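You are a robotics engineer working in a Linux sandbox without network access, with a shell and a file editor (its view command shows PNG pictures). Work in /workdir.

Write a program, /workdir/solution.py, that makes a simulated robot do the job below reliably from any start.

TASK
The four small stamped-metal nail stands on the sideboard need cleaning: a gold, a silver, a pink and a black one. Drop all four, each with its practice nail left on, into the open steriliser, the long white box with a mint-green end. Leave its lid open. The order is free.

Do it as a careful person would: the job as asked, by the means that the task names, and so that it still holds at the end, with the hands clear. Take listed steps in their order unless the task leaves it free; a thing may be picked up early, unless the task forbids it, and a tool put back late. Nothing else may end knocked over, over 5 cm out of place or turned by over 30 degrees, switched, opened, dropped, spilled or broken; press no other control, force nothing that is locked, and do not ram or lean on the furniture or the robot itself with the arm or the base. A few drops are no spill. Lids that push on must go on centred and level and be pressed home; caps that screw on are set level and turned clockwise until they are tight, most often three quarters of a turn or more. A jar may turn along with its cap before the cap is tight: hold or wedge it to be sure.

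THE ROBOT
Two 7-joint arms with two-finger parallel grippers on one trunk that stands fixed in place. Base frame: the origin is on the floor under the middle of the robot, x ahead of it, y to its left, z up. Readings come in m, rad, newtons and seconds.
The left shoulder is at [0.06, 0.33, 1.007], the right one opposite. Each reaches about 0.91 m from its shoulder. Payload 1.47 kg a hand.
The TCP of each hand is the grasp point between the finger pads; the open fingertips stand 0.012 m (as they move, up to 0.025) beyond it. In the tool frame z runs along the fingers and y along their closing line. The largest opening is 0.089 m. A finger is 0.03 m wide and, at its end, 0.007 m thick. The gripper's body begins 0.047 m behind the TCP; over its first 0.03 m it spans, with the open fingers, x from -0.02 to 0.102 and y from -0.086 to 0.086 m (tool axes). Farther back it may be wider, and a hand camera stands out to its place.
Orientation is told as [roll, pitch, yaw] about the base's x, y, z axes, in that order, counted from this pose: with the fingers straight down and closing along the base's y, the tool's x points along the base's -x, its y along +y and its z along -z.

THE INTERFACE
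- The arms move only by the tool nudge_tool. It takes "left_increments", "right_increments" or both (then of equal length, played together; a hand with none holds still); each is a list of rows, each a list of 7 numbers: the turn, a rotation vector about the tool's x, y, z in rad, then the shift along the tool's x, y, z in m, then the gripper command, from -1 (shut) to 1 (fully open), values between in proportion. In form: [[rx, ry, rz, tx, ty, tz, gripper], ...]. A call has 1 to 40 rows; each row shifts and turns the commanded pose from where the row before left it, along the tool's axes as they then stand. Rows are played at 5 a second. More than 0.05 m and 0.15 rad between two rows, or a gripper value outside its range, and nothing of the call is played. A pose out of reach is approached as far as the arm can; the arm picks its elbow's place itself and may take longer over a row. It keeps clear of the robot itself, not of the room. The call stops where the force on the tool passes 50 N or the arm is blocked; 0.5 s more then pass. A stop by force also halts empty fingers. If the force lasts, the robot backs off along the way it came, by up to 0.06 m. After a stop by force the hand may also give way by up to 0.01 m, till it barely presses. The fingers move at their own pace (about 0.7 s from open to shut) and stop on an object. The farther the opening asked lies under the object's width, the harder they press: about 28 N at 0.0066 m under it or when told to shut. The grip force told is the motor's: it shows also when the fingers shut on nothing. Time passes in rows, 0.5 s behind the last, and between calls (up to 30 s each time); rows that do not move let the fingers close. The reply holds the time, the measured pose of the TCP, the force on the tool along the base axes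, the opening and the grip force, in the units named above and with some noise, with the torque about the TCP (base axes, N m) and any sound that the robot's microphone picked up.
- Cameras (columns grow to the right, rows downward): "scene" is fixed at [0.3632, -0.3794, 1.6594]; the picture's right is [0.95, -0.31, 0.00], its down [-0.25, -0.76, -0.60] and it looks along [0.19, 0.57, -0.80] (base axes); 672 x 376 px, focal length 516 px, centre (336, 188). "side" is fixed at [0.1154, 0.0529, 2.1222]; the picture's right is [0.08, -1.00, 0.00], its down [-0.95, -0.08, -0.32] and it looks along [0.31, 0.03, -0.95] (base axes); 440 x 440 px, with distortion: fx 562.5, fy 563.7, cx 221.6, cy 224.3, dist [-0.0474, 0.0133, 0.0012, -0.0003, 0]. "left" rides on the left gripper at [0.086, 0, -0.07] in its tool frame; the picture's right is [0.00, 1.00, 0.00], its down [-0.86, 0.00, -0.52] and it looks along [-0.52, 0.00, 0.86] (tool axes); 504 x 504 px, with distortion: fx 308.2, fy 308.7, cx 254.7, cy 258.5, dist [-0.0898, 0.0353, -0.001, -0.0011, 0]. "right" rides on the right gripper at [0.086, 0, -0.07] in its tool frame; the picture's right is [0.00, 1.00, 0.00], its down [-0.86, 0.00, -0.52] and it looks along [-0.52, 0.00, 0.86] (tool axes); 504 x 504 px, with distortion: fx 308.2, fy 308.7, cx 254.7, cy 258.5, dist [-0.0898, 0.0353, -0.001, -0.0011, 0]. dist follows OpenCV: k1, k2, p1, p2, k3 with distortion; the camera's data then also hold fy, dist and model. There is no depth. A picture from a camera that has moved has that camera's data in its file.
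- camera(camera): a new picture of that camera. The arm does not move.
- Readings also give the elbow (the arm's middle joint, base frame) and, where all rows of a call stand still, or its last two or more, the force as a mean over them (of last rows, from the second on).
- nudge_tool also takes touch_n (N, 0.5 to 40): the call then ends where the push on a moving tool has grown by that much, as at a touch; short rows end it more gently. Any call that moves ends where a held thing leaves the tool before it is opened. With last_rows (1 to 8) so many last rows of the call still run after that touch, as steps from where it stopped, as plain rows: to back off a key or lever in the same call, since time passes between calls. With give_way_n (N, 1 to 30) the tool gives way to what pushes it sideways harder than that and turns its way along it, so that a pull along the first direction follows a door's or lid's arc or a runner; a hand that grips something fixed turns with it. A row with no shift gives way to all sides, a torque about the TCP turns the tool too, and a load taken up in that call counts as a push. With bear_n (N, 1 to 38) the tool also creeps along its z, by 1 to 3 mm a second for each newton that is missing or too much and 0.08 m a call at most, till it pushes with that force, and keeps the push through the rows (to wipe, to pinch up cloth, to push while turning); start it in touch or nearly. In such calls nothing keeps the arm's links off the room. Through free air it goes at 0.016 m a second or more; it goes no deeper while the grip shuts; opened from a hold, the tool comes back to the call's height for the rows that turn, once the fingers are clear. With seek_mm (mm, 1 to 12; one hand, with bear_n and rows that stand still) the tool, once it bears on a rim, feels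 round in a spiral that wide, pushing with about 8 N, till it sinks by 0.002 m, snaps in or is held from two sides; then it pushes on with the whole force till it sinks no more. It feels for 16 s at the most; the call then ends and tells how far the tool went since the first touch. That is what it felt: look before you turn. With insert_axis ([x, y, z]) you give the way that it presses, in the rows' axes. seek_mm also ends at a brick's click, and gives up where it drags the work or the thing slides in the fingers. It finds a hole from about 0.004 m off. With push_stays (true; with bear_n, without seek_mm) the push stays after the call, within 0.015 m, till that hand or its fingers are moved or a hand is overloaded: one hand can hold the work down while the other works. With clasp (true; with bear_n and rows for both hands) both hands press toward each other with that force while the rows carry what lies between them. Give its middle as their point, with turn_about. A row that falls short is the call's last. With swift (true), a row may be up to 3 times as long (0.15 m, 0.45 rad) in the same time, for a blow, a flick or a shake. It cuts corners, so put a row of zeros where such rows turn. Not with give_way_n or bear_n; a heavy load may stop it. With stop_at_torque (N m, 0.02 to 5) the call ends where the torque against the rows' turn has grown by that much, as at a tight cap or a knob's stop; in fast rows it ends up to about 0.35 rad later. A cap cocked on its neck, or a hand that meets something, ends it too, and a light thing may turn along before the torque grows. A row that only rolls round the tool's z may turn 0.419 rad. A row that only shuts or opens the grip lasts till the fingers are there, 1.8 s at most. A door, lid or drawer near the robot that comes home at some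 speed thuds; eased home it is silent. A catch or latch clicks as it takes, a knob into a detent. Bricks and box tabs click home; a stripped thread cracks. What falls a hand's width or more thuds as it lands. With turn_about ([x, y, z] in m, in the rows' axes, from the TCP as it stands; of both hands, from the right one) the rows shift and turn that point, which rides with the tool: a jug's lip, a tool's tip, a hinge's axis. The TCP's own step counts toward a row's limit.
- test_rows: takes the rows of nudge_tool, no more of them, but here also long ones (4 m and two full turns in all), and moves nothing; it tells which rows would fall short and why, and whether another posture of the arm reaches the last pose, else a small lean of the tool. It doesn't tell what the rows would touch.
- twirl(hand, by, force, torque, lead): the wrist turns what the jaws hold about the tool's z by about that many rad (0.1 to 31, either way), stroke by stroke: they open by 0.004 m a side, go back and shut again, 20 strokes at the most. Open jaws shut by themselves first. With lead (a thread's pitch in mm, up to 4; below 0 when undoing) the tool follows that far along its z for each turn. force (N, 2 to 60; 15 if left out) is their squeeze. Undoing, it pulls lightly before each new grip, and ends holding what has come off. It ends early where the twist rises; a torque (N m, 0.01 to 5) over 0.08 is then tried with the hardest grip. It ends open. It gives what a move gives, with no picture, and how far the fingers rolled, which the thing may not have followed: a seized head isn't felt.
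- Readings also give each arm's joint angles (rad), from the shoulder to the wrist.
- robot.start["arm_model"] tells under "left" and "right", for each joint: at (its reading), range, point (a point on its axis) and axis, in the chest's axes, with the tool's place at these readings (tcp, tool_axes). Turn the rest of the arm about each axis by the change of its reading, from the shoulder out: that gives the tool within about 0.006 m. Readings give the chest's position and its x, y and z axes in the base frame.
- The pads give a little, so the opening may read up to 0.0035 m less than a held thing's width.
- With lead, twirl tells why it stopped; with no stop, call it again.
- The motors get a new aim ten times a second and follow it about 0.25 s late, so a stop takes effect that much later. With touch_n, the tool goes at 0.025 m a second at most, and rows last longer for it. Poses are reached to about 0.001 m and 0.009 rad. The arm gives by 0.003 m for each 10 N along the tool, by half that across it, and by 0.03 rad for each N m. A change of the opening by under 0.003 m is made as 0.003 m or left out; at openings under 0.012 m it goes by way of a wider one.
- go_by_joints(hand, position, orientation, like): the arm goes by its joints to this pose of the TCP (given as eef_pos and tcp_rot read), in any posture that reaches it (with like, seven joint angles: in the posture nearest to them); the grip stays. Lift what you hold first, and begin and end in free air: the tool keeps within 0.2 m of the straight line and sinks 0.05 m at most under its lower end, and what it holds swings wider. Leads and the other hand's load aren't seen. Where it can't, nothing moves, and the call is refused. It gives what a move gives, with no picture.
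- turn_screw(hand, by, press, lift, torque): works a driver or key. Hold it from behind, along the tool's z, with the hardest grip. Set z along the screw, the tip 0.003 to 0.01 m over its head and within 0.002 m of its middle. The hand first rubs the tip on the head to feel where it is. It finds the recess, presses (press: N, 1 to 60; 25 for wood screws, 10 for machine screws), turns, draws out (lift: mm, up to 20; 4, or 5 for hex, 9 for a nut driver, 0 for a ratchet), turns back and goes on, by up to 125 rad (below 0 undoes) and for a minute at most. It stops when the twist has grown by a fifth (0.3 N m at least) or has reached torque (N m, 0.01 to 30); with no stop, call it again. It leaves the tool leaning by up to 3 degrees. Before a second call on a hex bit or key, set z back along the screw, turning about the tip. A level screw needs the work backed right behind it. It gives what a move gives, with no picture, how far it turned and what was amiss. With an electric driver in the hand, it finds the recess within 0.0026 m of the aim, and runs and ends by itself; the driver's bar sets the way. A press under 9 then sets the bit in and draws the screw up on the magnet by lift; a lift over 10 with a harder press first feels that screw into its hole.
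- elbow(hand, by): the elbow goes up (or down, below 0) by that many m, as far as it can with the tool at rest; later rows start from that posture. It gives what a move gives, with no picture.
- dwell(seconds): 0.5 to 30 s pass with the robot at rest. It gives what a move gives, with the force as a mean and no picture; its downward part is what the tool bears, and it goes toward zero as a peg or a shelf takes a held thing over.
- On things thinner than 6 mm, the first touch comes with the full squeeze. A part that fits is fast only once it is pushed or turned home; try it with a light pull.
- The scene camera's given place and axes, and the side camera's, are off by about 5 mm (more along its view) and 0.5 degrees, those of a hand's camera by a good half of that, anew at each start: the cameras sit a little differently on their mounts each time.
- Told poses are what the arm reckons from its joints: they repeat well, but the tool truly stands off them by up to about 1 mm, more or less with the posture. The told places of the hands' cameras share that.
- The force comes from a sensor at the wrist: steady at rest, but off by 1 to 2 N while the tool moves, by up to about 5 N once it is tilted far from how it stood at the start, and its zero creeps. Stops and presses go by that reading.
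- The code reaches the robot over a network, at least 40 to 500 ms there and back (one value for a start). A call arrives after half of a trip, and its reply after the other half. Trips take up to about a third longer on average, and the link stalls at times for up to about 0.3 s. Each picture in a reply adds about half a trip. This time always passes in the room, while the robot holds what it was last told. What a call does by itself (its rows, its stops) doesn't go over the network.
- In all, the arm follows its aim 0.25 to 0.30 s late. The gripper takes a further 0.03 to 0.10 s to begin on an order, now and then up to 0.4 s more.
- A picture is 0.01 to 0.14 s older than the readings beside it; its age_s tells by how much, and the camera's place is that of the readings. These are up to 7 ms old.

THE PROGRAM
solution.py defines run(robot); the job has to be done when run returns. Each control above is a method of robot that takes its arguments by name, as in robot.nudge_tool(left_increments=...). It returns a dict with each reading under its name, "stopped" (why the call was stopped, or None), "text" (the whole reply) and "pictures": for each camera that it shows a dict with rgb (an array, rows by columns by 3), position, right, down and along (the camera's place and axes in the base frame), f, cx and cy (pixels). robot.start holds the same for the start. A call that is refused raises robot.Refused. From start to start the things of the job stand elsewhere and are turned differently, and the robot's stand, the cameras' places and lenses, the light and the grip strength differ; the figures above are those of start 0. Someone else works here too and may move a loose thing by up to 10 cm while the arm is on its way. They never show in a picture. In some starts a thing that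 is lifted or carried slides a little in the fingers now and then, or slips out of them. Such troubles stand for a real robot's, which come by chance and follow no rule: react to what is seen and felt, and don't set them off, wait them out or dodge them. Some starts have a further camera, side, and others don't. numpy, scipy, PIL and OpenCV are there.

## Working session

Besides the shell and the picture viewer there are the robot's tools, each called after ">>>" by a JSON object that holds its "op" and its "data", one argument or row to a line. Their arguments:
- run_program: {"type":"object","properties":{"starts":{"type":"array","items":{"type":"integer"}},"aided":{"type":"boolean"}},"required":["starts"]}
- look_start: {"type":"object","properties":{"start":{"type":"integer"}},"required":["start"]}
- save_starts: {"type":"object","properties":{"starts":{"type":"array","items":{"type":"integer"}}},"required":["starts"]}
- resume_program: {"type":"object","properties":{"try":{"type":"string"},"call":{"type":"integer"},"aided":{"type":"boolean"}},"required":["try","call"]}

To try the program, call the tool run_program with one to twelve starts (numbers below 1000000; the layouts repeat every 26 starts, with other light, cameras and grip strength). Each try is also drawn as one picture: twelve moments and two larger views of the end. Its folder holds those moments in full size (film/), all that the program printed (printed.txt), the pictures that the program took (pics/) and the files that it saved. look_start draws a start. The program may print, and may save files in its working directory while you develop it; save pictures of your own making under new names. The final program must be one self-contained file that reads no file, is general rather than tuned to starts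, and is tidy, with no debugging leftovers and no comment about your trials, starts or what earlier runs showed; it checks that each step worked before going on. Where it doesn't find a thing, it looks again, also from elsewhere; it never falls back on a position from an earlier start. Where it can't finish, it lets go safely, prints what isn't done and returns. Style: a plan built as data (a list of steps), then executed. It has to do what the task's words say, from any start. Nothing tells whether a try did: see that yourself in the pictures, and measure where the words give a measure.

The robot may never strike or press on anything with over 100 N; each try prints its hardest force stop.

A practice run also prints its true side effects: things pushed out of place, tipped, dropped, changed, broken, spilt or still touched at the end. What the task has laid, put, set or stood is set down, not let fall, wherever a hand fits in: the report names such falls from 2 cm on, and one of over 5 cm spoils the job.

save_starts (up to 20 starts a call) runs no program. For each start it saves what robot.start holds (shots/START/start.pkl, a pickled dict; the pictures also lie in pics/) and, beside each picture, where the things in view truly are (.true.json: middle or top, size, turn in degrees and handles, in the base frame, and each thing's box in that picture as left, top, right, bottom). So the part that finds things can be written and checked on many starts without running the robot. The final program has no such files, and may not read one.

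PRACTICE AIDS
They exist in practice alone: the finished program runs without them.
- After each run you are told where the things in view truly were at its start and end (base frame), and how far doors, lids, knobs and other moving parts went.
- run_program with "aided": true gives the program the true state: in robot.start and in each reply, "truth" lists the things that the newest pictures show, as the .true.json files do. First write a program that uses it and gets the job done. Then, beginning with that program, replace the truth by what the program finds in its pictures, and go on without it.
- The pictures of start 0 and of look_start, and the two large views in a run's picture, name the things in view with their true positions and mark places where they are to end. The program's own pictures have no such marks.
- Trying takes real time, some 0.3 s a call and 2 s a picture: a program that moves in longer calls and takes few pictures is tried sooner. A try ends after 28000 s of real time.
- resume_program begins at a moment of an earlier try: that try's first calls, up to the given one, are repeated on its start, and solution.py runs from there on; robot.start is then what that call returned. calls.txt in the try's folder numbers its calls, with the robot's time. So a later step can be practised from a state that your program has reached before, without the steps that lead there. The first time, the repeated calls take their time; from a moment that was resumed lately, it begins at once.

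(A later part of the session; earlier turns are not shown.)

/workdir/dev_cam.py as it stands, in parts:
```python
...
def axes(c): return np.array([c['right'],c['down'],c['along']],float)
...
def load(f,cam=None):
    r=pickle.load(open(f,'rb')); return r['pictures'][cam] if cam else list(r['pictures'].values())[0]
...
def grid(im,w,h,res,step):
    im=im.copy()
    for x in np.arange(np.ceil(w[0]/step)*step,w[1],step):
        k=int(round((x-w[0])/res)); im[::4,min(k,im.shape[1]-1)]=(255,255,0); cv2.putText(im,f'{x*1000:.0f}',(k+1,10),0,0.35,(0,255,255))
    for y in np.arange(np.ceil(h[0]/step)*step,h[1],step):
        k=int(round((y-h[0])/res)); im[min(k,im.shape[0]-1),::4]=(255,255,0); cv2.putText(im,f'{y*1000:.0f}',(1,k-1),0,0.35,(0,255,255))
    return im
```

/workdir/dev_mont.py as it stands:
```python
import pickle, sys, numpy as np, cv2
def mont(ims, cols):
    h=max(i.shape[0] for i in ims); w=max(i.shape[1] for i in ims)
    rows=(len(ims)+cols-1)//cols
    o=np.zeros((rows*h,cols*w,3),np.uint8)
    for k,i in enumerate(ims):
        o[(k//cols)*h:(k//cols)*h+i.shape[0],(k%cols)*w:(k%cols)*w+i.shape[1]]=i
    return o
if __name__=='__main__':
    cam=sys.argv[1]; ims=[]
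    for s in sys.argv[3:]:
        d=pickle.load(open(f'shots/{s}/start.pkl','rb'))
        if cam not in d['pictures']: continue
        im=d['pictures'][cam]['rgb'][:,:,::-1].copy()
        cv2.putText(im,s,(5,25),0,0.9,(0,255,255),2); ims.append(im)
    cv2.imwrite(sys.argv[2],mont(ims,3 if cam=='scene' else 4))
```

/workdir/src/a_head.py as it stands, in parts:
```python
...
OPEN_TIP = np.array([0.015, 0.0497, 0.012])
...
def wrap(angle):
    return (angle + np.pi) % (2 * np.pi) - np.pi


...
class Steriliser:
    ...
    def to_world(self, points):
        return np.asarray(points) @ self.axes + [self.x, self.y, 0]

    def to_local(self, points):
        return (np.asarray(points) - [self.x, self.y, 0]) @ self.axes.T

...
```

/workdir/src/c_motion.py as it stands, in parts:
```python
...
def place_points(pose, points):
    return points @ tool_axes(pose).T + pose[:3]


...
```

```bash
cd /workdir; cat > dev_elb.py <<'E'
import re,glob,sys,numpy as np,ast
rows=[]
for f in sorted(glob.glob(f'runs/{sys.argv[1]}*/log.txt')):
    for l in open(f):
        m=re.match(r'([\d.]+) (\[.*?\]) (\[.*?\]) F.*j7 (\S+) elb (\[.*?\])',l)
        if m and float(m[1])>4:
            p=ast.literal_eval(m[2]); r=ast.literal_eval(m[3]); e=ast.literal_eval(m[5]); b=np.arctan2(p[1]-.33,p[0]-.06)
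            rows.append([(r[2]-b)%(2*np.pi),-(e[0]-.06)*np.sin(b)+(e[1]-.33)*np.cos(b),e[1],p[0],p[1],p[2],float(m[4]),float(m[1])])
R=np.array(rows)
for a in np.r_[np.arange(0.3,1.3,0.1),1.5,2,2.5,3]:
    m=(R[:,0]>a)&(R[:,0]<a+.1)
    if m.any(): print(round(a,1),m.sum(),'lateral',np.round([R[m,1].min(),np.median(R[m,1]),R[m,1].max()],3),'max y',R[m,2].max())
print(np.round(R[np.argsort(-R[:,2])[:40:4]],3))
E
python3 dev_elb.py 007; grep -h -o "stopped.*" runs/00[67]*/log.txt | cut -c1-100 | sort | uniq -c
cat > src/b_see.py <<'E'
# ---------------------------------------------------------------- seeing

class View:
    """A picture of the hand camera, with the direction of the edge at each pixel."""

    def __init__(self, picture, shift):
        self.axes = np.array([picture["right"], picture["down"], picture["along"]], float)
        self.eye = np.array(picture["position"]) + shift @ self.axes
        self.focal = np.array([picture["f"], picture.get("fy", picture["f"])])
        self.centre = np.array([picture["cx"], picture["cy"]])
        self.dist = np.array(picture.get("dist", np.zeros(5)), float)
        self.rgb = cv2.GaussianBlur(np.asarray(picture["rgb"], np.float32), (0, 0), 0.8)

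    def project(self, points):
        q = (points - self.eye) @ self.axes.T
        depth = np.maximum(q[..., 2], 1e-3)
        x, y = np.clip(q[..., 0] / depth, -2, 2), np.clip(q[..., 1] / depth, -2, 2)
        k1, k2, p1, p2, k3 = self.dist
        r = np.minimum(x * x + y * y, 2.0)
        gain = 1 + r * (k1 + r * (k2 + r * k3))
        bent = [x * gain + 2 * p1 * x * y + p2 * (r + 2 * x * x), y * gain + p1 * (r + 2 * y * y) + 2 * p2 * x * y]
        return np.stack(bent, axis=-1) * self.focal + self.centre

    def rays(self, pixels):
        flat = (np.asarray(pixels, float).reshape(-1, 1, 2) - self.centre) / self.focal
        flat = cv2.undistortPoints(flat, np.eye(3), self.dist).reshape(-1, 2)
        return np.column_stack([flat, np.ones(len(flat))]) @ self.axes


def camera_shift(view, pose):
    """How far the camera sits from its told place, in its own axes; None if the tips are unclear."""
    tips = place_points(pose, OPEN_TIP * [[1, -1, 1], [1, 1, 1]])
    found = []
    for u, v in view.project(tips).astype(int):
        patch = cv2.resize(view.rgb[v - 30:v + 35, u - 40:u + 40].max(axis=2), None, fx=4, fy=4)
        dark = patch < (np.percentile(patch, 8) + np.percentile(patch, 75)) / 2
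        labels = cv2.connectedComponents(dark.astype(np.uint8))[1]
        finger = dark & (labels == np.bincount(labels[-1], dark[-1]).argmax())
        top = np.argmax(finger.sum(axis=1) > 30)
        run = np.flatnonzero(finger[min(top + 12, len(finger) - 1)])
        if top == 0 or not 60 < len(run) < 120:
            return None
        found.append([u - 40.5 + (run.mean() + 0.5) / 4, v - 30.5 + top / 4])
    rays = view.rays(found)
    across = tips[1] - tips[0]
    eye = tips.mean(axis=0) - rays.mean(axis=0) * (across @ across) / ((rays[1] - rays[0]) @ across)
    shift = view.axes @ (eye - view.eye)
    return shift if np.linalg.norm(shift) < 0.018 and abs(found[0][1] - found[1][1]) < 5 else None


E
cat > dev_data.py <<'E'
import pickle,glob,os,numpy as np,cv2
def load_sol(parts=('a_head','b_see','c_motion')):
    g={'__name__':'builtins'}; exec(compile(''.join(open(f'/workdir/src/{p}.py').read() for p in parts),'sol','exec'),g); 
    class S: pass
    s=S(); s.__dict__.update(g); return s
S=load_sol()
def views(pat):
    for run in sorted(glob.glob(f'/workdir/runs/{pat}')):
        fs=sorted(glob.glob(run+'/v[0-9]*.pkl'),key=lambda f:int(os.path.basename(f)[1:-4]))
        if not fs: continue
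        d=pickle.load(open(fs[0],'rb')); shift=S.camera_shift(S.View(d['picture'],np.zeros(3)),d['pose'])
        if shift is None: shift=pickle.load(open(fs[-1],'rb'))['shift']
        for f in fs:
            d=pickle.load(open(f,'rb')); d['shift']=shift; d['name']=os.path.basename(run)+'/'+os.path.basename(f)[:-4]; yield d
def tbox(d):
    for t in d['truth']:
        if t['name']=='tool steriliser': return S.Steriliser(*t['centre'][:2],np.radians(t['yaw']))
E
python3 - <<'E'
from dev_data import *
from dev_cam import grid
from dev_mont import mont
acc={}
for d in views('00[67]*'):
    if d['name'].endswith('v01'): print(d['name'],np.round(d['shift']*1000,1))
    b=tbox(d)
    if b is None: continue
    v=S.View(d['picture'],d['shift']); l=b.to_local(d['pose'][:3])
    if abs(S.wrap(d['pose'][3]-b.yaw-np.pi/2))>.45 or abs(l[0]+.03)>.075: continue
    key='front' if abs(l[1]+.09)<.01 else 'over' if abs(l[1])<.02 else None
    if key is None: continue
    for z in (.862,.867):
        A,B=np.meshgrid(np.arange(-.16,.16,.0004),np.arange(-.08,.08,.0004))
        uv=v.project(b.to_world(np.stack([A,-B,A*0+z],-1))).astype(np.float32)
        im=cv2.remap(v.rgb[:,:,::-1].copy(),uv[...,0],uv[...,1],cv2.INTER_CUBIC); w=(im.max(2)>0)[...,None]
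        a=acc.setdefault((key,z),[0,0]); a[0]=a[0]+im*w; a[1]=a[1]+w
cv2.imwrite('view/a.png',mont([grid(np.clip(1.25*a[0]/np.maximum(a[1],1),0,255).astype(np.uint8),(-.16,.16),(-.08,.08),.0004,.02) for k,a in sorted(acc.items())],2))
E
```

```text
0.4 116 lateral [-0.047 -0.006  0.017] max y 0.316
0.5 100 lateral [-0.043  0.002  0.035] max y 0.4009
0.6 32 lateral [-0.011  0.001  0.016] max y 0.3199
1.1 5 lateral [-0.06  -0.049 -0.048] max y 0.2389
1.5 5 lateral [-0.032 -0.026 -0.024] max y 0.2799
2.0 14 lateral [-0.017 -0.007 -0.003] max y 0.338
[[ 5.530e-01  3.500e-02  4.010e-01  4.010e-01  1.190e-01  1.081e+00
  -2.347e+00  1.542e+02]
 [ 5.510e-01  1.600e-02  3.880e-01  4.000e-01  1.200e-01  1.079e+00
  -2.410e+00  1.480e+01]
 [ 5.550e-01  1.000e-03  3.760e-01  4.000e-01  1.200e-01  1.080e+00
  -2.450e+00  8.900e+00]
 [ 5.540e-01  1.000e-03  3.750e-01  4.010e-01  1.200e-01  1.080e+00
  -2.459e+00  1.434e+02]
 [ 5.540e-01 -3.000e-03  3.730e-01  4.000e-01  1.210e-01  1.080e+00
  -2.461e+00  8.800e+00]
 [ 5.570e-01 -5.000e-03  3.710e-01  4.000e-01  1.200e-01  1.081e+00
  -2.470e+00  8.200e+00]
 [ 5.500e-01 -1.700e-02  3.620e-01  4.000e-01  1.200e-01  1.080e+00
  -2.508e+00  8.200e+00]
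 [ 1.646e+00  2.900e-02  3.610e-01  4.390e-01  3.000e-01  9.300e-01
  -1.403e+00  1.170e+02]
 [ 1.804e+00  1.200e-02  3.570e-01  3.900e-01  2.500e-01  9.310e-01
  -1.302e+00  1.193e+02]
 [ 5.810e-01  1.100e-02  3.500e-01  3.810e-01  1.190e-01  9.290e-01
  -2.522e+00  2.110e+01]]
      5 stopped in row 17 (left hand): the force on the tool changed by as much as was asked; the  []
      3 stopped in row 2 (left hand): the force on the tool changed by as much as was asked; the c []
      1 stopped in row 3 (left hand): the force on the tool changed by as much as was asked; the c []
006_start0/v01 [ 0.9 -1.9 -4.2]
007_start11/v01 [ 1.2 -2.1 -1.3]
007_start15/v01 [2.6 0.2 0.7]
007_start18/v01 [ 2.3 -0.4 -2.3]
007_start19/v01 [-0.3 -2.7  3.2]
007_start2/v01 [0. 0. 0.]
007_start4/v01 [ 2.7 -4.3  0.2]
007_start5/v01 [0. 0. 0.]
```

View /workdir/view/a.png

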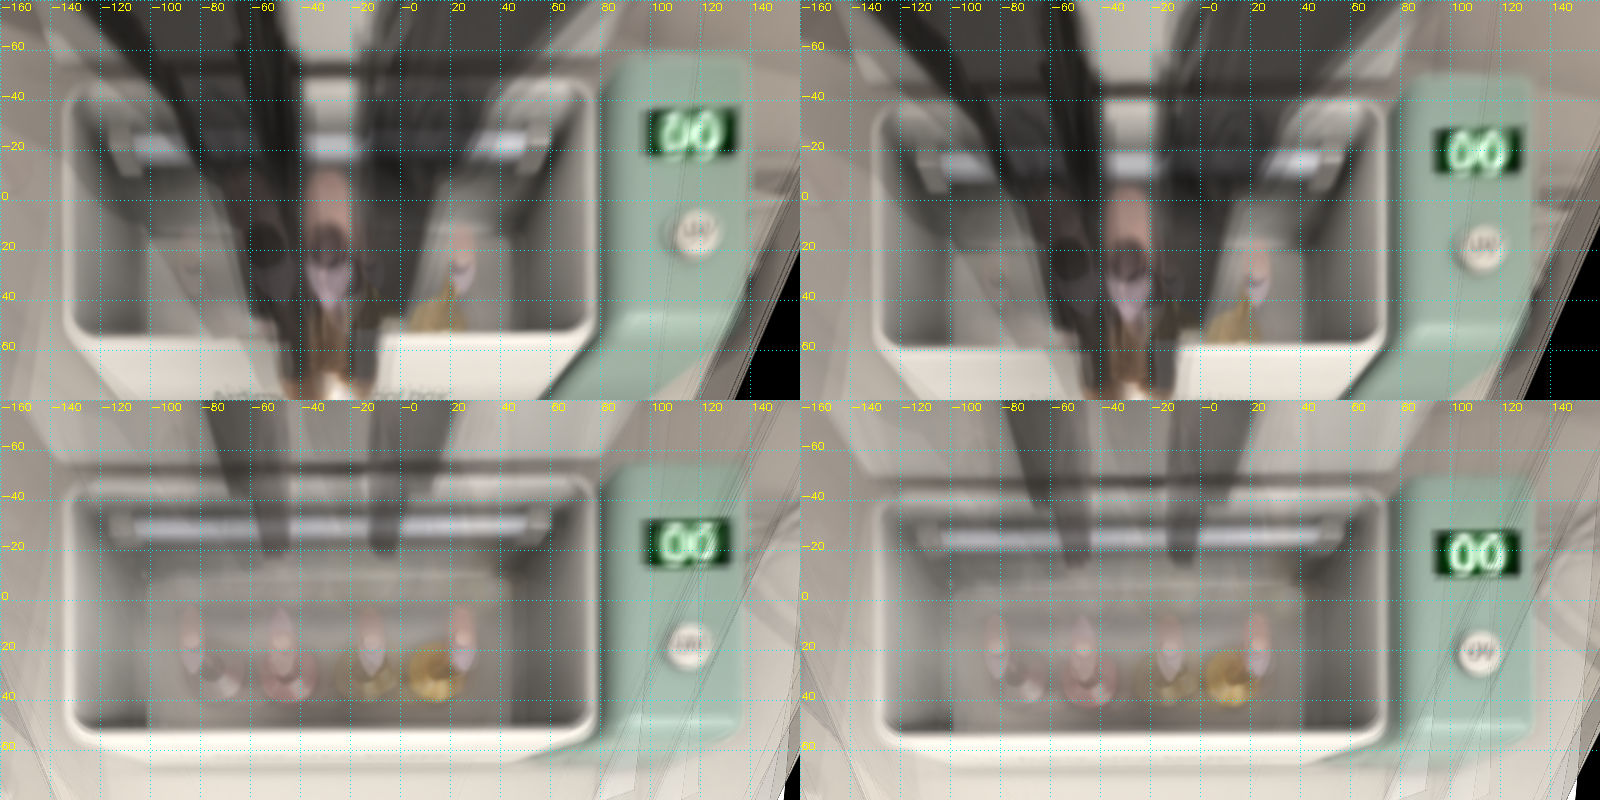

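```bash
cd /workdir; ls; ls runs; cat src/a_head.py; cat src/b_aided.py; cat src/b_see.py
```

```text
dev_cam.py
dev_data.py
dev_elb.py
dev_lib.py
dev_mont.py
dev_p1.py
dev_p2.py
dev_p3.py
dev_p4.py
dev_tab.py
dev_tips.py
dev_views.py
pics
runs
shots
solution.py
src
start0
view
002_start1
003_start1
004_start1
005_start1
006_start0
007_start11
007_start15
007_start18
007_start19
007_start2
007_start4
007_start5
"""Put the four nail stands, with their practice nails on, into the open steriliser.

The left hand does the work and finds everything with its own camera. It takes each stand from
above, with the pads along the stem and the nail, and sets it down on the steriliser's floor.
Lengths are in metres and angles in radians.
"""
from dataclasses import dataclass
from itertools import product

import cv2
import numpy as np
from scipy.spatial.transform import Rotation

PLAN = [
    ("park_right_hand",),
    ("calibrate_camera",),
    ("find_steriliser",),
    ("put_in", "gold"),
    ("put_in", "pink"),
    ("put_in", "silver"),
    ("put_in", "black"),
    ("check_contents",),
]
COLOURS = [step[1] for step in PLAN if step[0] == "put_in"]

# The sideboard's top, and the heights of the TCP over it. The hand travels low, under the shelf.
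TOP = 0.800
TRAVEL_Z = TOP + 0.130
HOVER_Z = TOP + 0.085
UP = np.array([0.0, 0.0, 1.0])

# Lookouts in front of the shelf: x, y, z, heading and upward pitch of the hand.
LOOKOUTS = [
    (0.40, 0.12, 1.08, 0.00, 0.30),
    (0.37, 0.24, 1.04, 0.35, 0.30),
    (0.38, -0.06, 1.04, -0.20, 0.30),
    (0.32, 0.12, 1.02, 0.05, 0.00),
    (0.40, 0.02, 1.04, 0.80, 0.10),
]
RIGHT_PARK = (0.26, -0.36, 1.16)

# A stand: its outline as (height, radius), and the outline of its nail as (along, half width).
FOOT_RADIUS = 0.016
STAND_PROFILE = [(0.0, 0.016), (0.0035, 0.016), (0.010, 0.007), (0.015, 0.0042), (0.028, 0.0042),
                 (0.034, 0.005)]
NAIL_HEIGHT = 0.036
NAIL_PROFILE = [(-0.0148, 0.0), (-0.0135, 0.0035), (-0.0105, 0.0053), (-0.006, 0.0058), (0.0, 0.0058),
                (0.005, 0.0052), (0.010, 0.0036), (0.0148, 0.0)]

# The steriliser in its own frame: u runs toward the green end, v toward the lid.
FLOOR = TOP + 0.012
RIM = TOP + 0.062
PANEL = TOP + 0.067
CAVITY_U = (-0.131, 0.072)
CAVITY_V = (-0.048, 0.048)
CAVITY_MID = -0.0295
LID_LEAN = np.radians(15)
SLOTS = [(CAVITY_MID + du, -0.008) for du in (0.06, 0.02, -0.02, -0.06)]

# The arm and its gripper.
FINGERS_DOWN = np.diag([-1.0, 1.0, -1.0])
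FULL_OPENING = 0.089
TIP = 0.0245
OPEN_TIP = np.array([0.015, 0.0497, 0.012])
WRIST_BACK, WRIST_ASIDE, WRIST_REACH = 0.247, 0.076, 0.630
WRIST_MARGIN = 0.45
TOUCH = 2.5


class Setback(Exception):
    """A step did not work out as expected."""


def heading(angle):
    return np.array([np.cos(angle), np.sin(angle), 0.0])


def wrap(angle):
    return (angle + np.pi) % (2 * np.pi) - np.pi


def grid(*axes):
    return np.array(list(product(*axes)), float)


def span(half, step):
    return np.arange(-round(half / step), round(half / step) + 1) * step


# ---------------------------------------------------------------- the things and their shapes

def block_distance(points, low, high):
    """Signed distance from points to a block with these two corners."""
    out = np.maximum(np.subtract(low, points), np.subtract(points, high))
    return np.linalg.norm(np.maximum(out, 0), axis=-1) + np.minimum(out.max(axis=-1), 0)


@dataclass
class Steriliser:
    x: float
    y: float
    yaw: float

    @property
    def axes(self):
        return np.array([heading(self.yaw), heading(self.yaw + np.pi / 2), UP])

    def to_world(self, points):
        return np.asarray(points) @ self.axes + [self.x, self.y, 0]

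    def to_local(self, points):
        return (np.asarray(points) - [self.x, self.y, 0]) @ self.axes.T

    def contains(self, point):
        u, v, _ = self.to_local(point)
        return CAVITY_U[0] < u < CAVITY_U[1] and CAVITY_V[0] < v < CAVITY_V[1]

    def offset_from(self, other):
        ends = [[CAVITY_U[0], 0, 0], [CAVITY_U[1], 0, 0]]
        return np.linalg.norm(self.to_world(ends) - other.to_world(ends), axis=1).max()

    def distance(self, points):
        """Distance from points to the walls, the green end, the lamp and the open lid."""
        p = self.to_local(points)
        shell = block_distance(p, (-0.1375, -0.055, 0), (0.08, 0.055, RIM))
        hollow = block_distance(p, (CAVITY_U[0], CAVITY_V[0], -1), (CAVITY_U[1], CAVITY_V[1], 2))
        green_end = block_distance(p, (0.079, -0.055, 0), (0.1375, 0.055, PANEL + 0.002))
        lamp = block_distance(p, (-0.122, 0.034, RIM - 0.022), (0.064, 0.05, RIM - 0.006))
        c, s = np.cos(LID_LEAN), np.sin(LID_LEAN)
        on_lid = (p - [0, 0.056, RIM]) @ np.array([[1, 0, 0], [0, c, s], [0, -s, c]])
        lid = block_distance(on_lid, (-0.139, 0, 0), (0.08, 0.008, 0.114))
        return np.min([np.maximum(shell, -hollow), green_end, lamp, lid], axis=0)


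@dataclass
class Stand:
    colour: str
    foot: np.ndarray
    axis: np.ndarray
    angle: float
    score: float = 0.0

    @property
    def upright(self):
        return self.axis[2] > 0.8

    def moved(self, old, new):
        """The same stand after the steriliser that holds it went from one place to another."""
        return Stand(self.colour, new.to_world(old.to_local(self.foot)), self.axis @ old.axes.T @ new.axes,
                     self.angle + new.yaw - old.yaw, self.score)

    def skin(self):
        """Points on the foot, the stem and the nail."""
        side = heading(self.angle + np.pi / 2)
        ahead = np.cross(side, self.axis)
        turn = np.linspace(0, 2 * np.pi, 12, endpoint=False)[:, None]
        ring = np.cos(turn) * ahead + np.sin(turn) * side
        body = [height * self.axis + radius * ring for height, radius in STAND_PROFILE]
        nail = [NAIL_HEIGHT * self.axis + along * ahead + half * np.outer([-1, 1], side)
                for along, half in NAIL_PROFILE]
        return self.foot + np.vstack(body + nail)

    def distance(self, points):
        p = points - self.foot
        height = p @ self.axis
        radius = np.linalg.norm(p - height[..., None] * self.axis, axis=-1)
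        if not self.upright:
            return np.maximum(radius - FOOT_RADIUS, np.abs(height - 0.019) - 0.019)
        foot = np.maximum(radius - FOOT_RADIUS, height - 0.008)
        frame = np.array([heading(self.angle), heading(self.angle + np.pi / 2), UP])
        return np.minimum(foot, block_distance(p @ frame.T, (-0.015, -0.006, 0), (0.015, 0.006, 0.038)))


def gripper_blocks(opening):
    """The gripper as blocks (low corner, high corner) in the tool frame; the fingers come first."""
    g = opening / 2
    tip = TIP - 0.0125 * (max(opening - 0.032, 0) / (FULL_OPENING - 0.032)) ** 1.6
    knuckle = 0.058 + 0.63 * g
    finger = [((-0.015, g, tip - 0.011), (0.015, g + 0.007, tip)),
              ((-0.015, g, tip - 0.040), (0.015, g + 0.014, tip - 0.011)),
              ((-0.015, g, tip - 0.050), (0.015, g + 0.021, tip - 0.040)),
              ((-0.015, min(g, 0.012), tip - 0.060), (0.015, (g + 0.021 + knuckle) / 2, tip - 0.050)),
              ((-0.015, min(g, 0.012), -0.060), (0.015, knuckle, tip - 0.060))]
    other = [((low[0], -high[1], low[2]), (high[0], -low[1], high[2])) for low, high in finger]
    body = [((-0.028, -0.054, -0.085), (0.028, 0.054, -0.047)),
            ((-0.037, -0.054, -0.150), (0.037, 0.054, -0.085)),
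            ((-0.058, -0.020, -0.123), (-0.037, 0.020, -0.078)),
            ((0.068, -0.018, -0.095), (0.103, 0.018, -0.047))]
    return finger + other + body


def gripper_skin(opening):
    """Points on the edges of the gripper's blocks, in the tool frame."""
    points = []
    for low, high in gripper_blocks(opening):
        cloud = grid(*(np.linspace(a, b, int((b - a) / 0.011) + 2) for a, b in zip(low, high)))
        on_faces = np.isclose(cloud, low) | np.isclose(cloud, high)
        points.append(cloud[on_faces.sum(axis=1) >= 2])
    return np.vstack(points)


class View:
    def __init__(self,picture,shift): self.picture=picture
    def hide(self,*a): pass
def camera_shift(view,pose): return np.zeros(3)
def find_steriliser(view,box):
    for t in TRUTH[0]:
        if t['name']=='tool steriliser': return Steriliser(*t['centre'][:2],np.radians(t['yaw']))
def find_stands(view,box):
    out=[]
    for t in TRUTH[0]:
        if t['name'].endswith('nail stand') and t['foot_top_z'][0]<0.82:
            out.append(Stand(t['name'].split()[0],np.array([*t['centre'][:2],t['foot_top_z'][0]]),UP,np.radians(t['yaw'])))
    return out
# ---------------------------------------------------------------- seeing

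class View:
    """A picture of the hand camera, with the direction of the edge at each pixel."""

    def __init__(self, picture, shift):
        self.axes = np.array([picture["right"], picture["down"], picture["along"]], float)
        self.eye = np.array(picture["position"]) + shift @ self.axes
        self.focal = np.array([picture["f"], picture.get("fy", picture["f"])])
        self.centre = np.array([picture["cx"], picture["cy"]])
        self.dist = np.array(picture.get("dist", np.zeros(5)), float)
        self.rgb = cv2.GaussianBlur(np.asarray(picture["rgb"], np.float32), (0, 0), 0.8)

    def project(self, points):
        q = (points - self.eye) @ self.axes.T
        depth = np.maximum(q[..., 2], 1e-3)
        x, y = np.clip(q[..., 0] / depth, -2, 2), np.clip(q[..., 1] / depth, -2, 2)
        k1, k2, p1, p2, k3 = self.dist
        r = np.minimum(x * x + y * y, 2.0)
        gain = 1 + r * (k1 + r * (k2 + r * k3))
        bent = [x * gain + 2 * p1 * x * y + p2 * (r + 2 * x * x), y * gain + p1 * (r + 2 * y * y) + 2 * p2 * x * y]
        return np.stack(bent, axis=-1) * self.focal + self.centre

    def rays(self, pixels):
        flat = (np.asarray(pixels, float).reshape(-1, 1, 2) - self.centre) / self.focal
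        flat = cv2.undistortPoints(flat, np.eye(3), self.dist).reshape(-1, 2)
        return np.column_stack([flat, np.ones(len(flat))]) @ self.axes


def camera_shift(view, pose):
    """How far the camera sits from its told place, in its own axes; None if the tips are unclear."""
    tips = place_points(pose, OPEN_TIP * [[1, -1, 1], [1, 1, 1]])
    found = []
    for u, v in view.project(tips).astype(int):
        patch = cv2.resize(view.rgb[v - 30:v + 35, u - 40:u + 40].max(axis=2), None, fx=4, fy=4)
        dark = patch < (np.percentile(patch, 8) + np.percentile(patch, 75)) / 2
        labels = cv2.connectedComponents(dark.astype(np.uint8))[1]
        finger = dark & (labels == np.bincount(labels[-1], dark[-1]).argmax())
        top = np.argmax(finger.sum(axis=1) > 30)
        run = np.flatnonzero(finger[min(top + 12, len(finger) - 1)])
        if top == 0 or not 60 < len(run) < 120:
            return None
        found.append([u - 40.5 + (run.mean() + 0.5) / 4, v - 30.5 + top / 4])
    rays = view.rays(found)
    across = tips[1] - tips[0]
    eye = tips.mean(axis=0) - rays.mean(axis=0) * (across @ across) / ((rays[1] - rays[0]) @ across)
    shift = view.axes @ (eye - view.eye)
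    return shift if np.linalg.norm(shift) < 0.018 and abs(found[0][1] - found[1][1]) < 5 else None
```

```bash
cd /workdir; cat src/c_motion.py; cat src/d_job.py; cat src/z_log.py
```

```text
# ---------------------------------------------------------------- moving a hand

def tool_axes(pose):
    """A pose is x, y, z, the heading, and the lean as a rotation about the base's x and y."""
    lean = Rotation.from_rotvec([pose[4], pose[5], 0])
    return (lean * Rotation.from_rotvec(pose[3] * UP)).as_matrix() @ FINGERS_DOWN


def place_points(pose, points):
    return points @ tool_axes(pose).T + pose[:3]


def at_height(pose, z):
    return np.array([pose[0], pose[1], z, *pose[3:]])


class Hand:
    def __init__(self, robot, side):
        self.robot, self.side = robot, side
        self.reading = robot.start
        self.opening = FULL_OPENING
        self.shoulder = np.add(robot.start["chest position"], robot.start["arm_model"][side]["point"][0])

    @property
    def gap(self):
        return self.reading[f"{self.side}_finger_gap"]

    @property
    def holding(self):
        return self.opening == 0 and self.gap > 0.005

    @property
    def pose(self):
        """The measured pose; its heading counts the whole turns of the last joint."""
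        position = np.array(self.reading[f"{self.side}_eef_pos"])
        turn = Rotation.from_euler("xyz", self.reading[f"{self.side}_tcp_rot"])
        _, _, z, w = turn.as_quat()
        yaw = 2 * np.arctan2(z, w)
        lean = (turn * Rotation.from_rotvec(-yaw * UP)).as_rotvec()
        roughly = self.bearing(position) + np.pi + self.reading[f"{self.side}_joint angles"][6]
        return np.array([*position, roughly + wrap(yaw - roughly), *lean[:2]])

    def bearing(self, point):
        return np.arctan2(point[1] - self.shoulder[1], point[0] - self.shoulder[0])

    def can_face(self, point, yaw):
        """Whether this heading keeps the last joint well away from its stops."""
        return WRIST_MARGIN <= yaw - self.bearing(point) <= 2 * np.pi - WRIST_MARGIN

    def pose_at(self, point, yaw):
        """A pose with the fingers down, leaning outward only as far as the reach demands."""
        bearing = self.bearing(point)
        yaw = np.clip(yaw, bearing + WRIST_MARGIN, bearing + 2 * np.pi - WRIST_MARGIN)
        out, up = np.linalg.norm(point[:2] - self.shoulder[:2]), max(point[2], TRAVEL_Z) - self.shoulder[2]
        leans = np.linspace(0, 0.6, 61)
        reach = np.hypot(out - WRIST_BACK * np.sin(leans) - WRIST_ASIDE * np.cos(leans),
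                         up + WRIST_BACK * np.cos(leans) - WRIST_ASIDE * np.sin(leans))
        lean = leans[min(np.sum(reach > WRIST_REACH), len(leans) - 1)]
        return np.array([*point, yaw, *(lean * heading(bearing - np.pi / 2)[:2])])

    def play(self, rows, **options):
        """Play rows of turn and shift; True if they all ran."""
        grip = 2 * self.opening / FULL_OPENING - 1
        rows = [[*map(float, row), float(grip)] for row in rows]
        for first in range(0, len(rows), 40):
            self.reading = self.robot.nudge_tool(**{f"{self.side}_increments": rows[first:first + 40]}, **options)
            if self.reading["stopped"]:
                return False
        return True

    def rows_to(self, goal, step, eased):
        start = self.pose
        change = goal - start
        size = max(np.linalg.norm(change[:3]) / step, (abs(change[3]) + np.linalg.norm(change[4:])) / 0.14)
        speeds = np.ones(max(1, int(np.ceil(size))))
        if eased:
            speeds = np.concatenate([[0.5], speeds, [0.5, 0.15]])
        poses = start + np.outer(np.concatenate([[0], np.cumsum(speeds)]) / speeds.sum(), change)
        axes = [tool_axes(pose) for pose in poses]
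        return [[*Rotation.from_matrix(axes[i].T @ axes[i + 1]).as_rotvec(),
                 *(axes[i].T @ (poses[i + 1, :3] - poses[i, :3]))] for i in range(len(speeds))]

    def move(self, goal):
        """Go straight to a pose through free air and check the arrival."""
        for _ in range(3):
            loaded = self.holding
            finished = self.play(self.rows_to(goal, 0.025 if loaded else 0.04, eased=True))
            if loaded and not self.holding:
                raise Setback("the stand slipped out of the fingers")
            if not finished:
                raise Setback(f"the {self.side} arm was stopped: {self.reading['stopped']}")
            error = np.abs(goal - self.pose)
            if error[:3].max() < 0.005 and error[3:].max() < 0.04:
                return
        raise Setback(f"the {self.side} hand does not reach {np.round(goal[:3], 3)}")

    def feel_down(self, goal):
        """Go down slowly till the pose or a touch; gives the height that was left."""
        for _ in range(3):
            before = self.pose[2]
            if self.play(self.rows_to(goal, 0.004, eased=False), touch_n=TOUCH) or before - self.pose[2] < 0.002:
                break
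            if self.pose[2] - goal[2] < 0.003 or self.opening == 0 and not self.holding:
                break
        return self.pose[2] - goal[2]

    def set_opening(self, opening):
        self.opening = min(opening, FULL_OPENING)
        for _ in range(3):
            self.play([np.zeros(6)] * 4)
            pressing = self.reading[f"{self.side}_finger_force"] > 5
            if pressing if opening == 0 else abs(self.gap - self.opening) < 0.004:
                return
        raise Setback(f"the fingers stay at an opening of {self.gap:.3f} m")


# ---------------------------------------------------------------- choosing poses and ways

def clearance(poses, points, obstacles):
    """For each pose, how far these tool points stay from the obstacles."""
    placed = np.array([place_points(pose, points) for pose in poses])
    return np.min([thing.distance(placed).min(axis=1) for thing in obstacles], axis=0)


def line_clearance(start, goal, points, obstacles):
    count = int(max(np.linalg.norm(goal[:3] - start[:3]) / 0.008, abs(goal[3] - start[3]) / 0.08)) + 2
    return clearance(np.linspace(start, goal, count), points, obstacles).min()


def plan_grasp(hand, stand, obstacles):
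    """The pose and opening with which to take a stand, best with the pads along its nail."""
    if stand.upright:
        tips = stand.foot + 0.015 * UP
        options = [(skew, 0.040) for skew in span(np.pi / 2, np.pi / 12)]
        options += [(skew, 0.024) for skew in span(np.pi / 12, np.pi / 12)]
    else:
        tips = stand.foot + 0.004 * stand.axis - 0.010 * UP
        options = [(skew, opening) for skew in span(0.3, 0.15) for opening in (0.050, 0.042)]
    best = None
    for (skew, opening), half_turns in product(options, range(-3, 4)):
        yaw = stand.angle + skew + half_turns * np.pi
        if hand.can_face(tips, yaw):
            pose = hand.pose_at(tips + TIP * UP, yaw)
            pose[:3] = tips - TIP * tool_axes(pose)[:, 2]
            room = line_clearance(at_height(pose, TRAVEL_Z), pose, gripper_skin(opening), obstacles)
            merit = min(room, 0.010) - 0.003 * abs(skew) - 0.0004 * abs(yaw - 1) + 0.05 * opening
            if room > 0.001 and (best is None or merit > best[0]):
                best = merit, pose, opening
    if best is None:
        raise Setback(f"the hand finds no room around the {stand.colour} stand")
    return best[1:]


def plan_release(hand, box, contents, load):
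    """The pose at which the held stand is on the steriliser's floor, clear of walls and neighbours."""
    points = np.vstack([gripper_skin(hand.gap + 0.010), load])
    obstacles = [box, *contents]
    spots = np.vstack([SLOTS, grid(CAVITY_MID + span(0.07, 0.01), -0.008 + span(0.02, 0.01))])
    options = [(spot, turn, drop) for spot in spots for turn in span(1.5, 0.5) for drop in (0.0, 0.015, 0.030)]

    def cost(option):
        spot, turn, drop = option
        away = np.linalg.norm(SLOTS - spot, axis=1)
        return 0.1 * away.min() + 0.0001 * away.argmin() + 0.001 * abs(turn) + 0.3 * drop

    best = None
    for option in sorted(options, key=cost):
        if best is not None and best[0] >= 0.008 - cost(option):
            break
        spot, turn, drop = option
        target = box.to_world([*spot, FLOOR + drop])
        pose = hand.pose_at(target, wrap(box.yaw + np.pi / 2 - 1) + 1 + turn)
        held = place_points(pose, load)
        pose[:3] += target - [*(held.min(axis=0) + held.max(axis=0))[:2] / 2, held[:, 2].min()]
        room = clearance([pose], points, obstacles)[0]
        if room > 0.002 and (best is None or min(room, 0.008) - cost(option) > best[0]):
            room = line_clearance(at_height(pose, TRAVEL_Z), pose, points, obstacles)
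            if room > 0.002 and (best is None or min(room, 0.008) - cost(option) > best[0]):
                best = min(room, 0.008) - cost(option), pose
    if best is None:
        raise Setback("there is no room for the hand in the steriliser")
    return best[1]


def plan_way(hand, goal, box, points):
    """Poses that lead to the goal around the lid; the hand is high only in front of the shelf."""
    start = hand.pose
    head, tail = [start], [goal]
    if start[2] > TRAVEL_Z + 0.03 and goal[2] < TRAVEL_Z + 0.03:
        head.append(hand.pose_at(np.array([min(start[0], 0.38), start[1], TRAVEL_Z]), start[3]))
    if goal[2] > TRAVEL_Z + 0.03 and start[2] < TRAVEL_Z + 0.03:
        tail.insert(0, hand.pose_at(np.array([min(goal[0], 0.38), goal[1], TRAVEL_Z]), goal[3]))
    if box is None:
        return head[1:] + tail
    a, b = head[-1], tail[0]
    detours = [[]]
    for x in (0.50, 0.44, 0.38, 0.32):
        near_a = hand.pose_at(np.array([min(x, a[0]), a[1], a[2]]), a[3])
        near_b = hand.pose_at(np.array([min(x, b[0]), b[1], b[2]]), b[3])
        detours += [[near_a], [near_b], [near_a, near_b]]
    wanted = min(0.03, clearance(head + tail, points, [box]).min() - 0.004)
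    rooms = []
    for detour in detours:
        way = head + detour + tail
        rooms.append(min(line_clearance(p, q, points, [box]) for p, q in zip(way, way[1:])))
        if rooms[-1] >= wanted:
            return way[1:]
    if max(rooms) < 0.005:
        raise Setback("there is no clear way past the steriliser")
    return (head + detours[int(np.argmax(rooms))] + tail)[1:]


# ---------------------------------------------------------------- the steps of the job

class Job:
    def __init__(self, robot):
        self.robot = robot
        self.hand = Hand(robot, "left")
        self.camera_shift = np.zeros(3)
        self.box = None
        self.stands = {}
        self.load = np.zeros((0, 3))

    def is_in(self, colour):
        return colour in self.stands and self.box.contains(self.stands[colour].foot)

    def look(self):
        """Take a picture and update the places of the steriliser and the stands; gives what it shows."""
        picture = self.robot.camera(camera="left")["pictures"]["left"]
        view = View(picture, self.camera_shift)
        view.hide(self.hand.pose, self.hand.gap, self.load if self.hand.holding else None)
        box = find_steriliser(view, self.box)
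        if box is not None:
            for colour in filter(self.is_in, COLOURS):
                self.stands[colour] = self.stands[colour].moved(self.box, box)
            self.box = box
        seen = {stand.colour: stand for stand in find_stands(view, self.box)}
        self.stands.update(seen)
        return box, seen

    def travel(self, goal):
        self.rise()
        points = gripper_skin(max(self.hand.gap, self.hand.opening))
        if self.hand.holding:
            points = np.vstack([points, self.load])
        for pose in plan_way(self.hand, goal, self.box, points):
            self.hand.move(pose)

    def rise(self):
        if self.hand.pose[2] < TRAVEL_Z - 0.01:
            self.hand.move(at_height(self.hand.pose, TRAVEL_Z))

    def go_to_lookout(self, lookout):
        *point, yaw, pitch = lookout
        pose = self.hand.pose_at(np.array(point), yaw)
        pose[4:] = pitch * heading(pose[3] - np.pi / 2)[:2]
        self.travel(pose)

    def go_over_steriliser(self, u, v):
        self.travel(self.hand.pose_at(self.box.to_world([u, v, TRAVEL_Z]), wrap(self.box.yaw + np.pi / 2 - 1) + 1))

    def park_right_hand(self):
        right = Hand(self.robot, "right")
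        start = right.pose
        yaw = start[3] + right.bearing(RIGHT_PARK) - right.bearing(start)
        right.move(np.array([*RIGHT_PARK, yaw, 0, 0]))

    def calibrate_camera(self):
        """Measure where the hand camera really sits, from the open fingertips in its picture."""
        for lookout in LOOKOUTS:
            self.go_to_lookout(lookout)
            view = View(self.robot.camera(camera="left")["pictures"]["left"], np.zeros(3))
            shift = camera_shift(view, self.hand.pose)
            if shift is not None:
                self.camera_shift = shift
                return
        print("The fingertips were not made out; the camera is used as it is told.")

    def find_steriliser(self):
        if not self.hand.holding:
            self.hand.set_opening(0.014)
        for lookout in LOOKOUTS:
            self.go_to_lookout(lookout)
            if self.look()[0] is not None:
                return
        raise Setback("the steriliser was not found")

    def search(self, colour):
        """Look for a stand from here, then into the steriliser and from every lookout."""
        self.stands.pop(colour, None)
        places = [self.rise, lambda: self.go_to_lookout(LOOKOUTS[0]), lambda: self.go_over_steriliser(CAVITY_MID, 0)]
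        places += [lambda lookout=lookout: self.go_to_lookout(lookout) for lookout in LOOKOUTS[1:]]
        for go in places:
            go()
            if colour in self.look()[1]:
                return
        raise Setback(f"the {colour} stand was not found")

    def pick_up(self, colour):
        hand = self.hand

        def grasp():
            others = [stand for name, stand in self.stands.items() if name != colour]
            return plan_grasp(hand, self.stands[colour], [self.box, *others])

        pose, opening = grasp()
        hand.opening = opening
        self.travel(at_height(pose, TRAVEL_Z))
        for _ in range(6):
            if colour not in self.look()[1]:
                self.search(colour)
            if self.is_in(colour):
                return
            pose, opening = grasp()
            hand.opening = opening
            error = np.abs(at_height(pose, HOVER_Z) - hand.pose)
            if error[:3].max() < 0.005 and error[3] < 0.2:
                break
            if error[:2].max() > 0.01 or error[3] > 0.2:
                self.travel(at_height(pose, TRAVEL_Z))
            else:
                hand.move(at_height(pose, HOVER_Z))
        else:
            raise Setback(f"the {colour} stand does not stay in one place")
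        hand.move(at_height(pose, HOVER_Z - 0.012))
        if hand.feel_down(pose) > 0.005:
            raise Setback(f"the fingers met something above the {colour} stand")
        hand.set_opening(0)
        if not hand.holding:
            raise Setback(f"the fingers shut beside the {colour} stand")
        self.load = (self.stands.pop(colour).skin() - hand.pose[:3]) @ tool_axes(hand.pose)
        self.rise()

    def set_down(self, colour):
        hand = self.hand
        self.go_over_steriliser(CAVITY_MID, -0.09)
        for _ in range(6):
            if self.look()[0] is None:
                self.find_steriliser()
                self.go_over_steriliser(CAVITY_MID, -0.09)
                continue
            contents = [self.stands[name] for name in filter(self.is_in, COLOURS)]
            pose = plan_release(hand, self.box, contents, self.load)
            error = np.abs(at_height(pose, TRAVEL_Z) - hand.pose)
            if error[:3].max() < 0.006 and error[3] < 0.1:
                break
            self.travel(at_height(pose, TRAVEL_Z))
        else:
            raise Setback("the steriliser does not stay in one place")
        hand.move(at_height(pose, TRAVEL_Z - 0.012))
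        left = hand.feel_down(at_height(pose, pose[2] + 0.001))
        if not hand.holding:
            raise Setback("the stand slipped out of the fingers")
        if left > 0.022:
            raise Setback(f"the {colour} stand met something above the steriliser's floor")
        hand.set_opening(hand.gap + 0.010)
        self.rise()

    def put_in(self, colour):
        """Bring one stand into the steriliser and see it there; start afresh after a setback."""
        for _ in range(6):
            try:
                if not self.hand.holding:
                    if colour not in self.stands:
                        self.search(colour)
                    if not self.is_in(colour):
                        self.pick_up(colour)
                if self.hand.holding:
                    self.set_down(colour)
                    self.go_over_steriliser(CAVITY_MID, 0)
                    if colour not in self.look()[1]:
                        self.search(colour)
                if self.is_in(colour):
                    print(f"The {colour} stand is in the steriliser.")
                    return
            except Setback as setback:
                print(f"Trying again: {setback}.")
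                self.recover()
        raise Setback(f"the {colour} stand could not be put in")

    def recover(self):
        if self.hand.opening == 0 and not self.hand.holding:
            self.hand.set_opening(0.022)
        self.rise()

    def check_contents(self):
        self.go_over_steriliser(CAVITY_MID, 0)
        seen = self.look()[1]
        for colour in COLOURS:
            if colour not in seen or not self.is_in(colour):
                self.search(colour)
                self.put_in(colour)

    def withdraw(self):
        self.go_to_lookout(LOOKOUTS[0])


def run(robot):
    job = Job(robot)
    for name, *arguments in PLAN:
        try:
            getattr(job, name)(*arguments)
        except (Setback, robot.Refused) as setback:
            print(f"Not done: {setback}.")
    job.withdraw()


import pickle, time
TRUTH=[[]]
_run=run
def run(robot):
    global JOB
    cam=robot.camera; nudge=robot.nudge_tool; state={'n':0,'last':robot.start,'elb':0,'calls':0,'job':None}
    class Proxy:
        start=robot.start; Refused=robot.Refused
        def camera(s,camera):
            r=cam(camera=camera); TRUTH[0]=r.get('truth',[]); state['n']+=1; job=state['job']
            pickle.dump(dict(picture=r['pictures'][camera],truth=TRUTH[0],pose=job.hand.pose,gap=job.hand.gap,load=job.load if job.hand.holding else None,shift=job.camera_shift,
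                 box=None if job.box is None else (job.box.x,job.box.y,job.box.yaw)),open(f"v{state['n']:02d}.pkl",'wb'))
            LOG.write(f"look {state['n']}\n"); LOG.flush()
            return r
        def nudge_tool(s,**k):
            r=nudge(**k); state['elb']=max(state['elb'],r['left_elbow'][1])
            LOG.write(f"{r['clock']} {r['left_eef_pos']} {r['left_tcp_rot']} F{r['left_ft_force']} gap {r['left_finger_gap']} {r['left_finger_force']} j7 {r['left_joint angles'][6]} elb {r['left_elbow']} {(r['stopped'] or '')[:90]} {[l for l in r['text'].splitlines() if 'sound' in l or 'heard' in l]}\n"); LOG.flush()
            return r
    LOG=open('log.txt','w')
    init=Job.__init__
    def init2(self,r): init(self,r); state['job']=self
    Job.__init__=init2
    look=Job.look
    def look2(self):
        b,s=look(self); LOG.write(f"   box {None if b is None else np.round([b.x,b.y,np.degrees(b.yaw)],4)} "+' '.join(f"{k}{np.round(v.foot,4)}a{np.degrees(v.angle):.0f}s{v.score:.2f}{'' if v.upright else 'LYING'}" for k,v in s.items())+'\n'); return b,s
    Job.look=look2
    t=time.process_time(); _run(Proxy()); print('max elbow y',state['elb'],'cpu',round(time.process_time()-t,1))
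```

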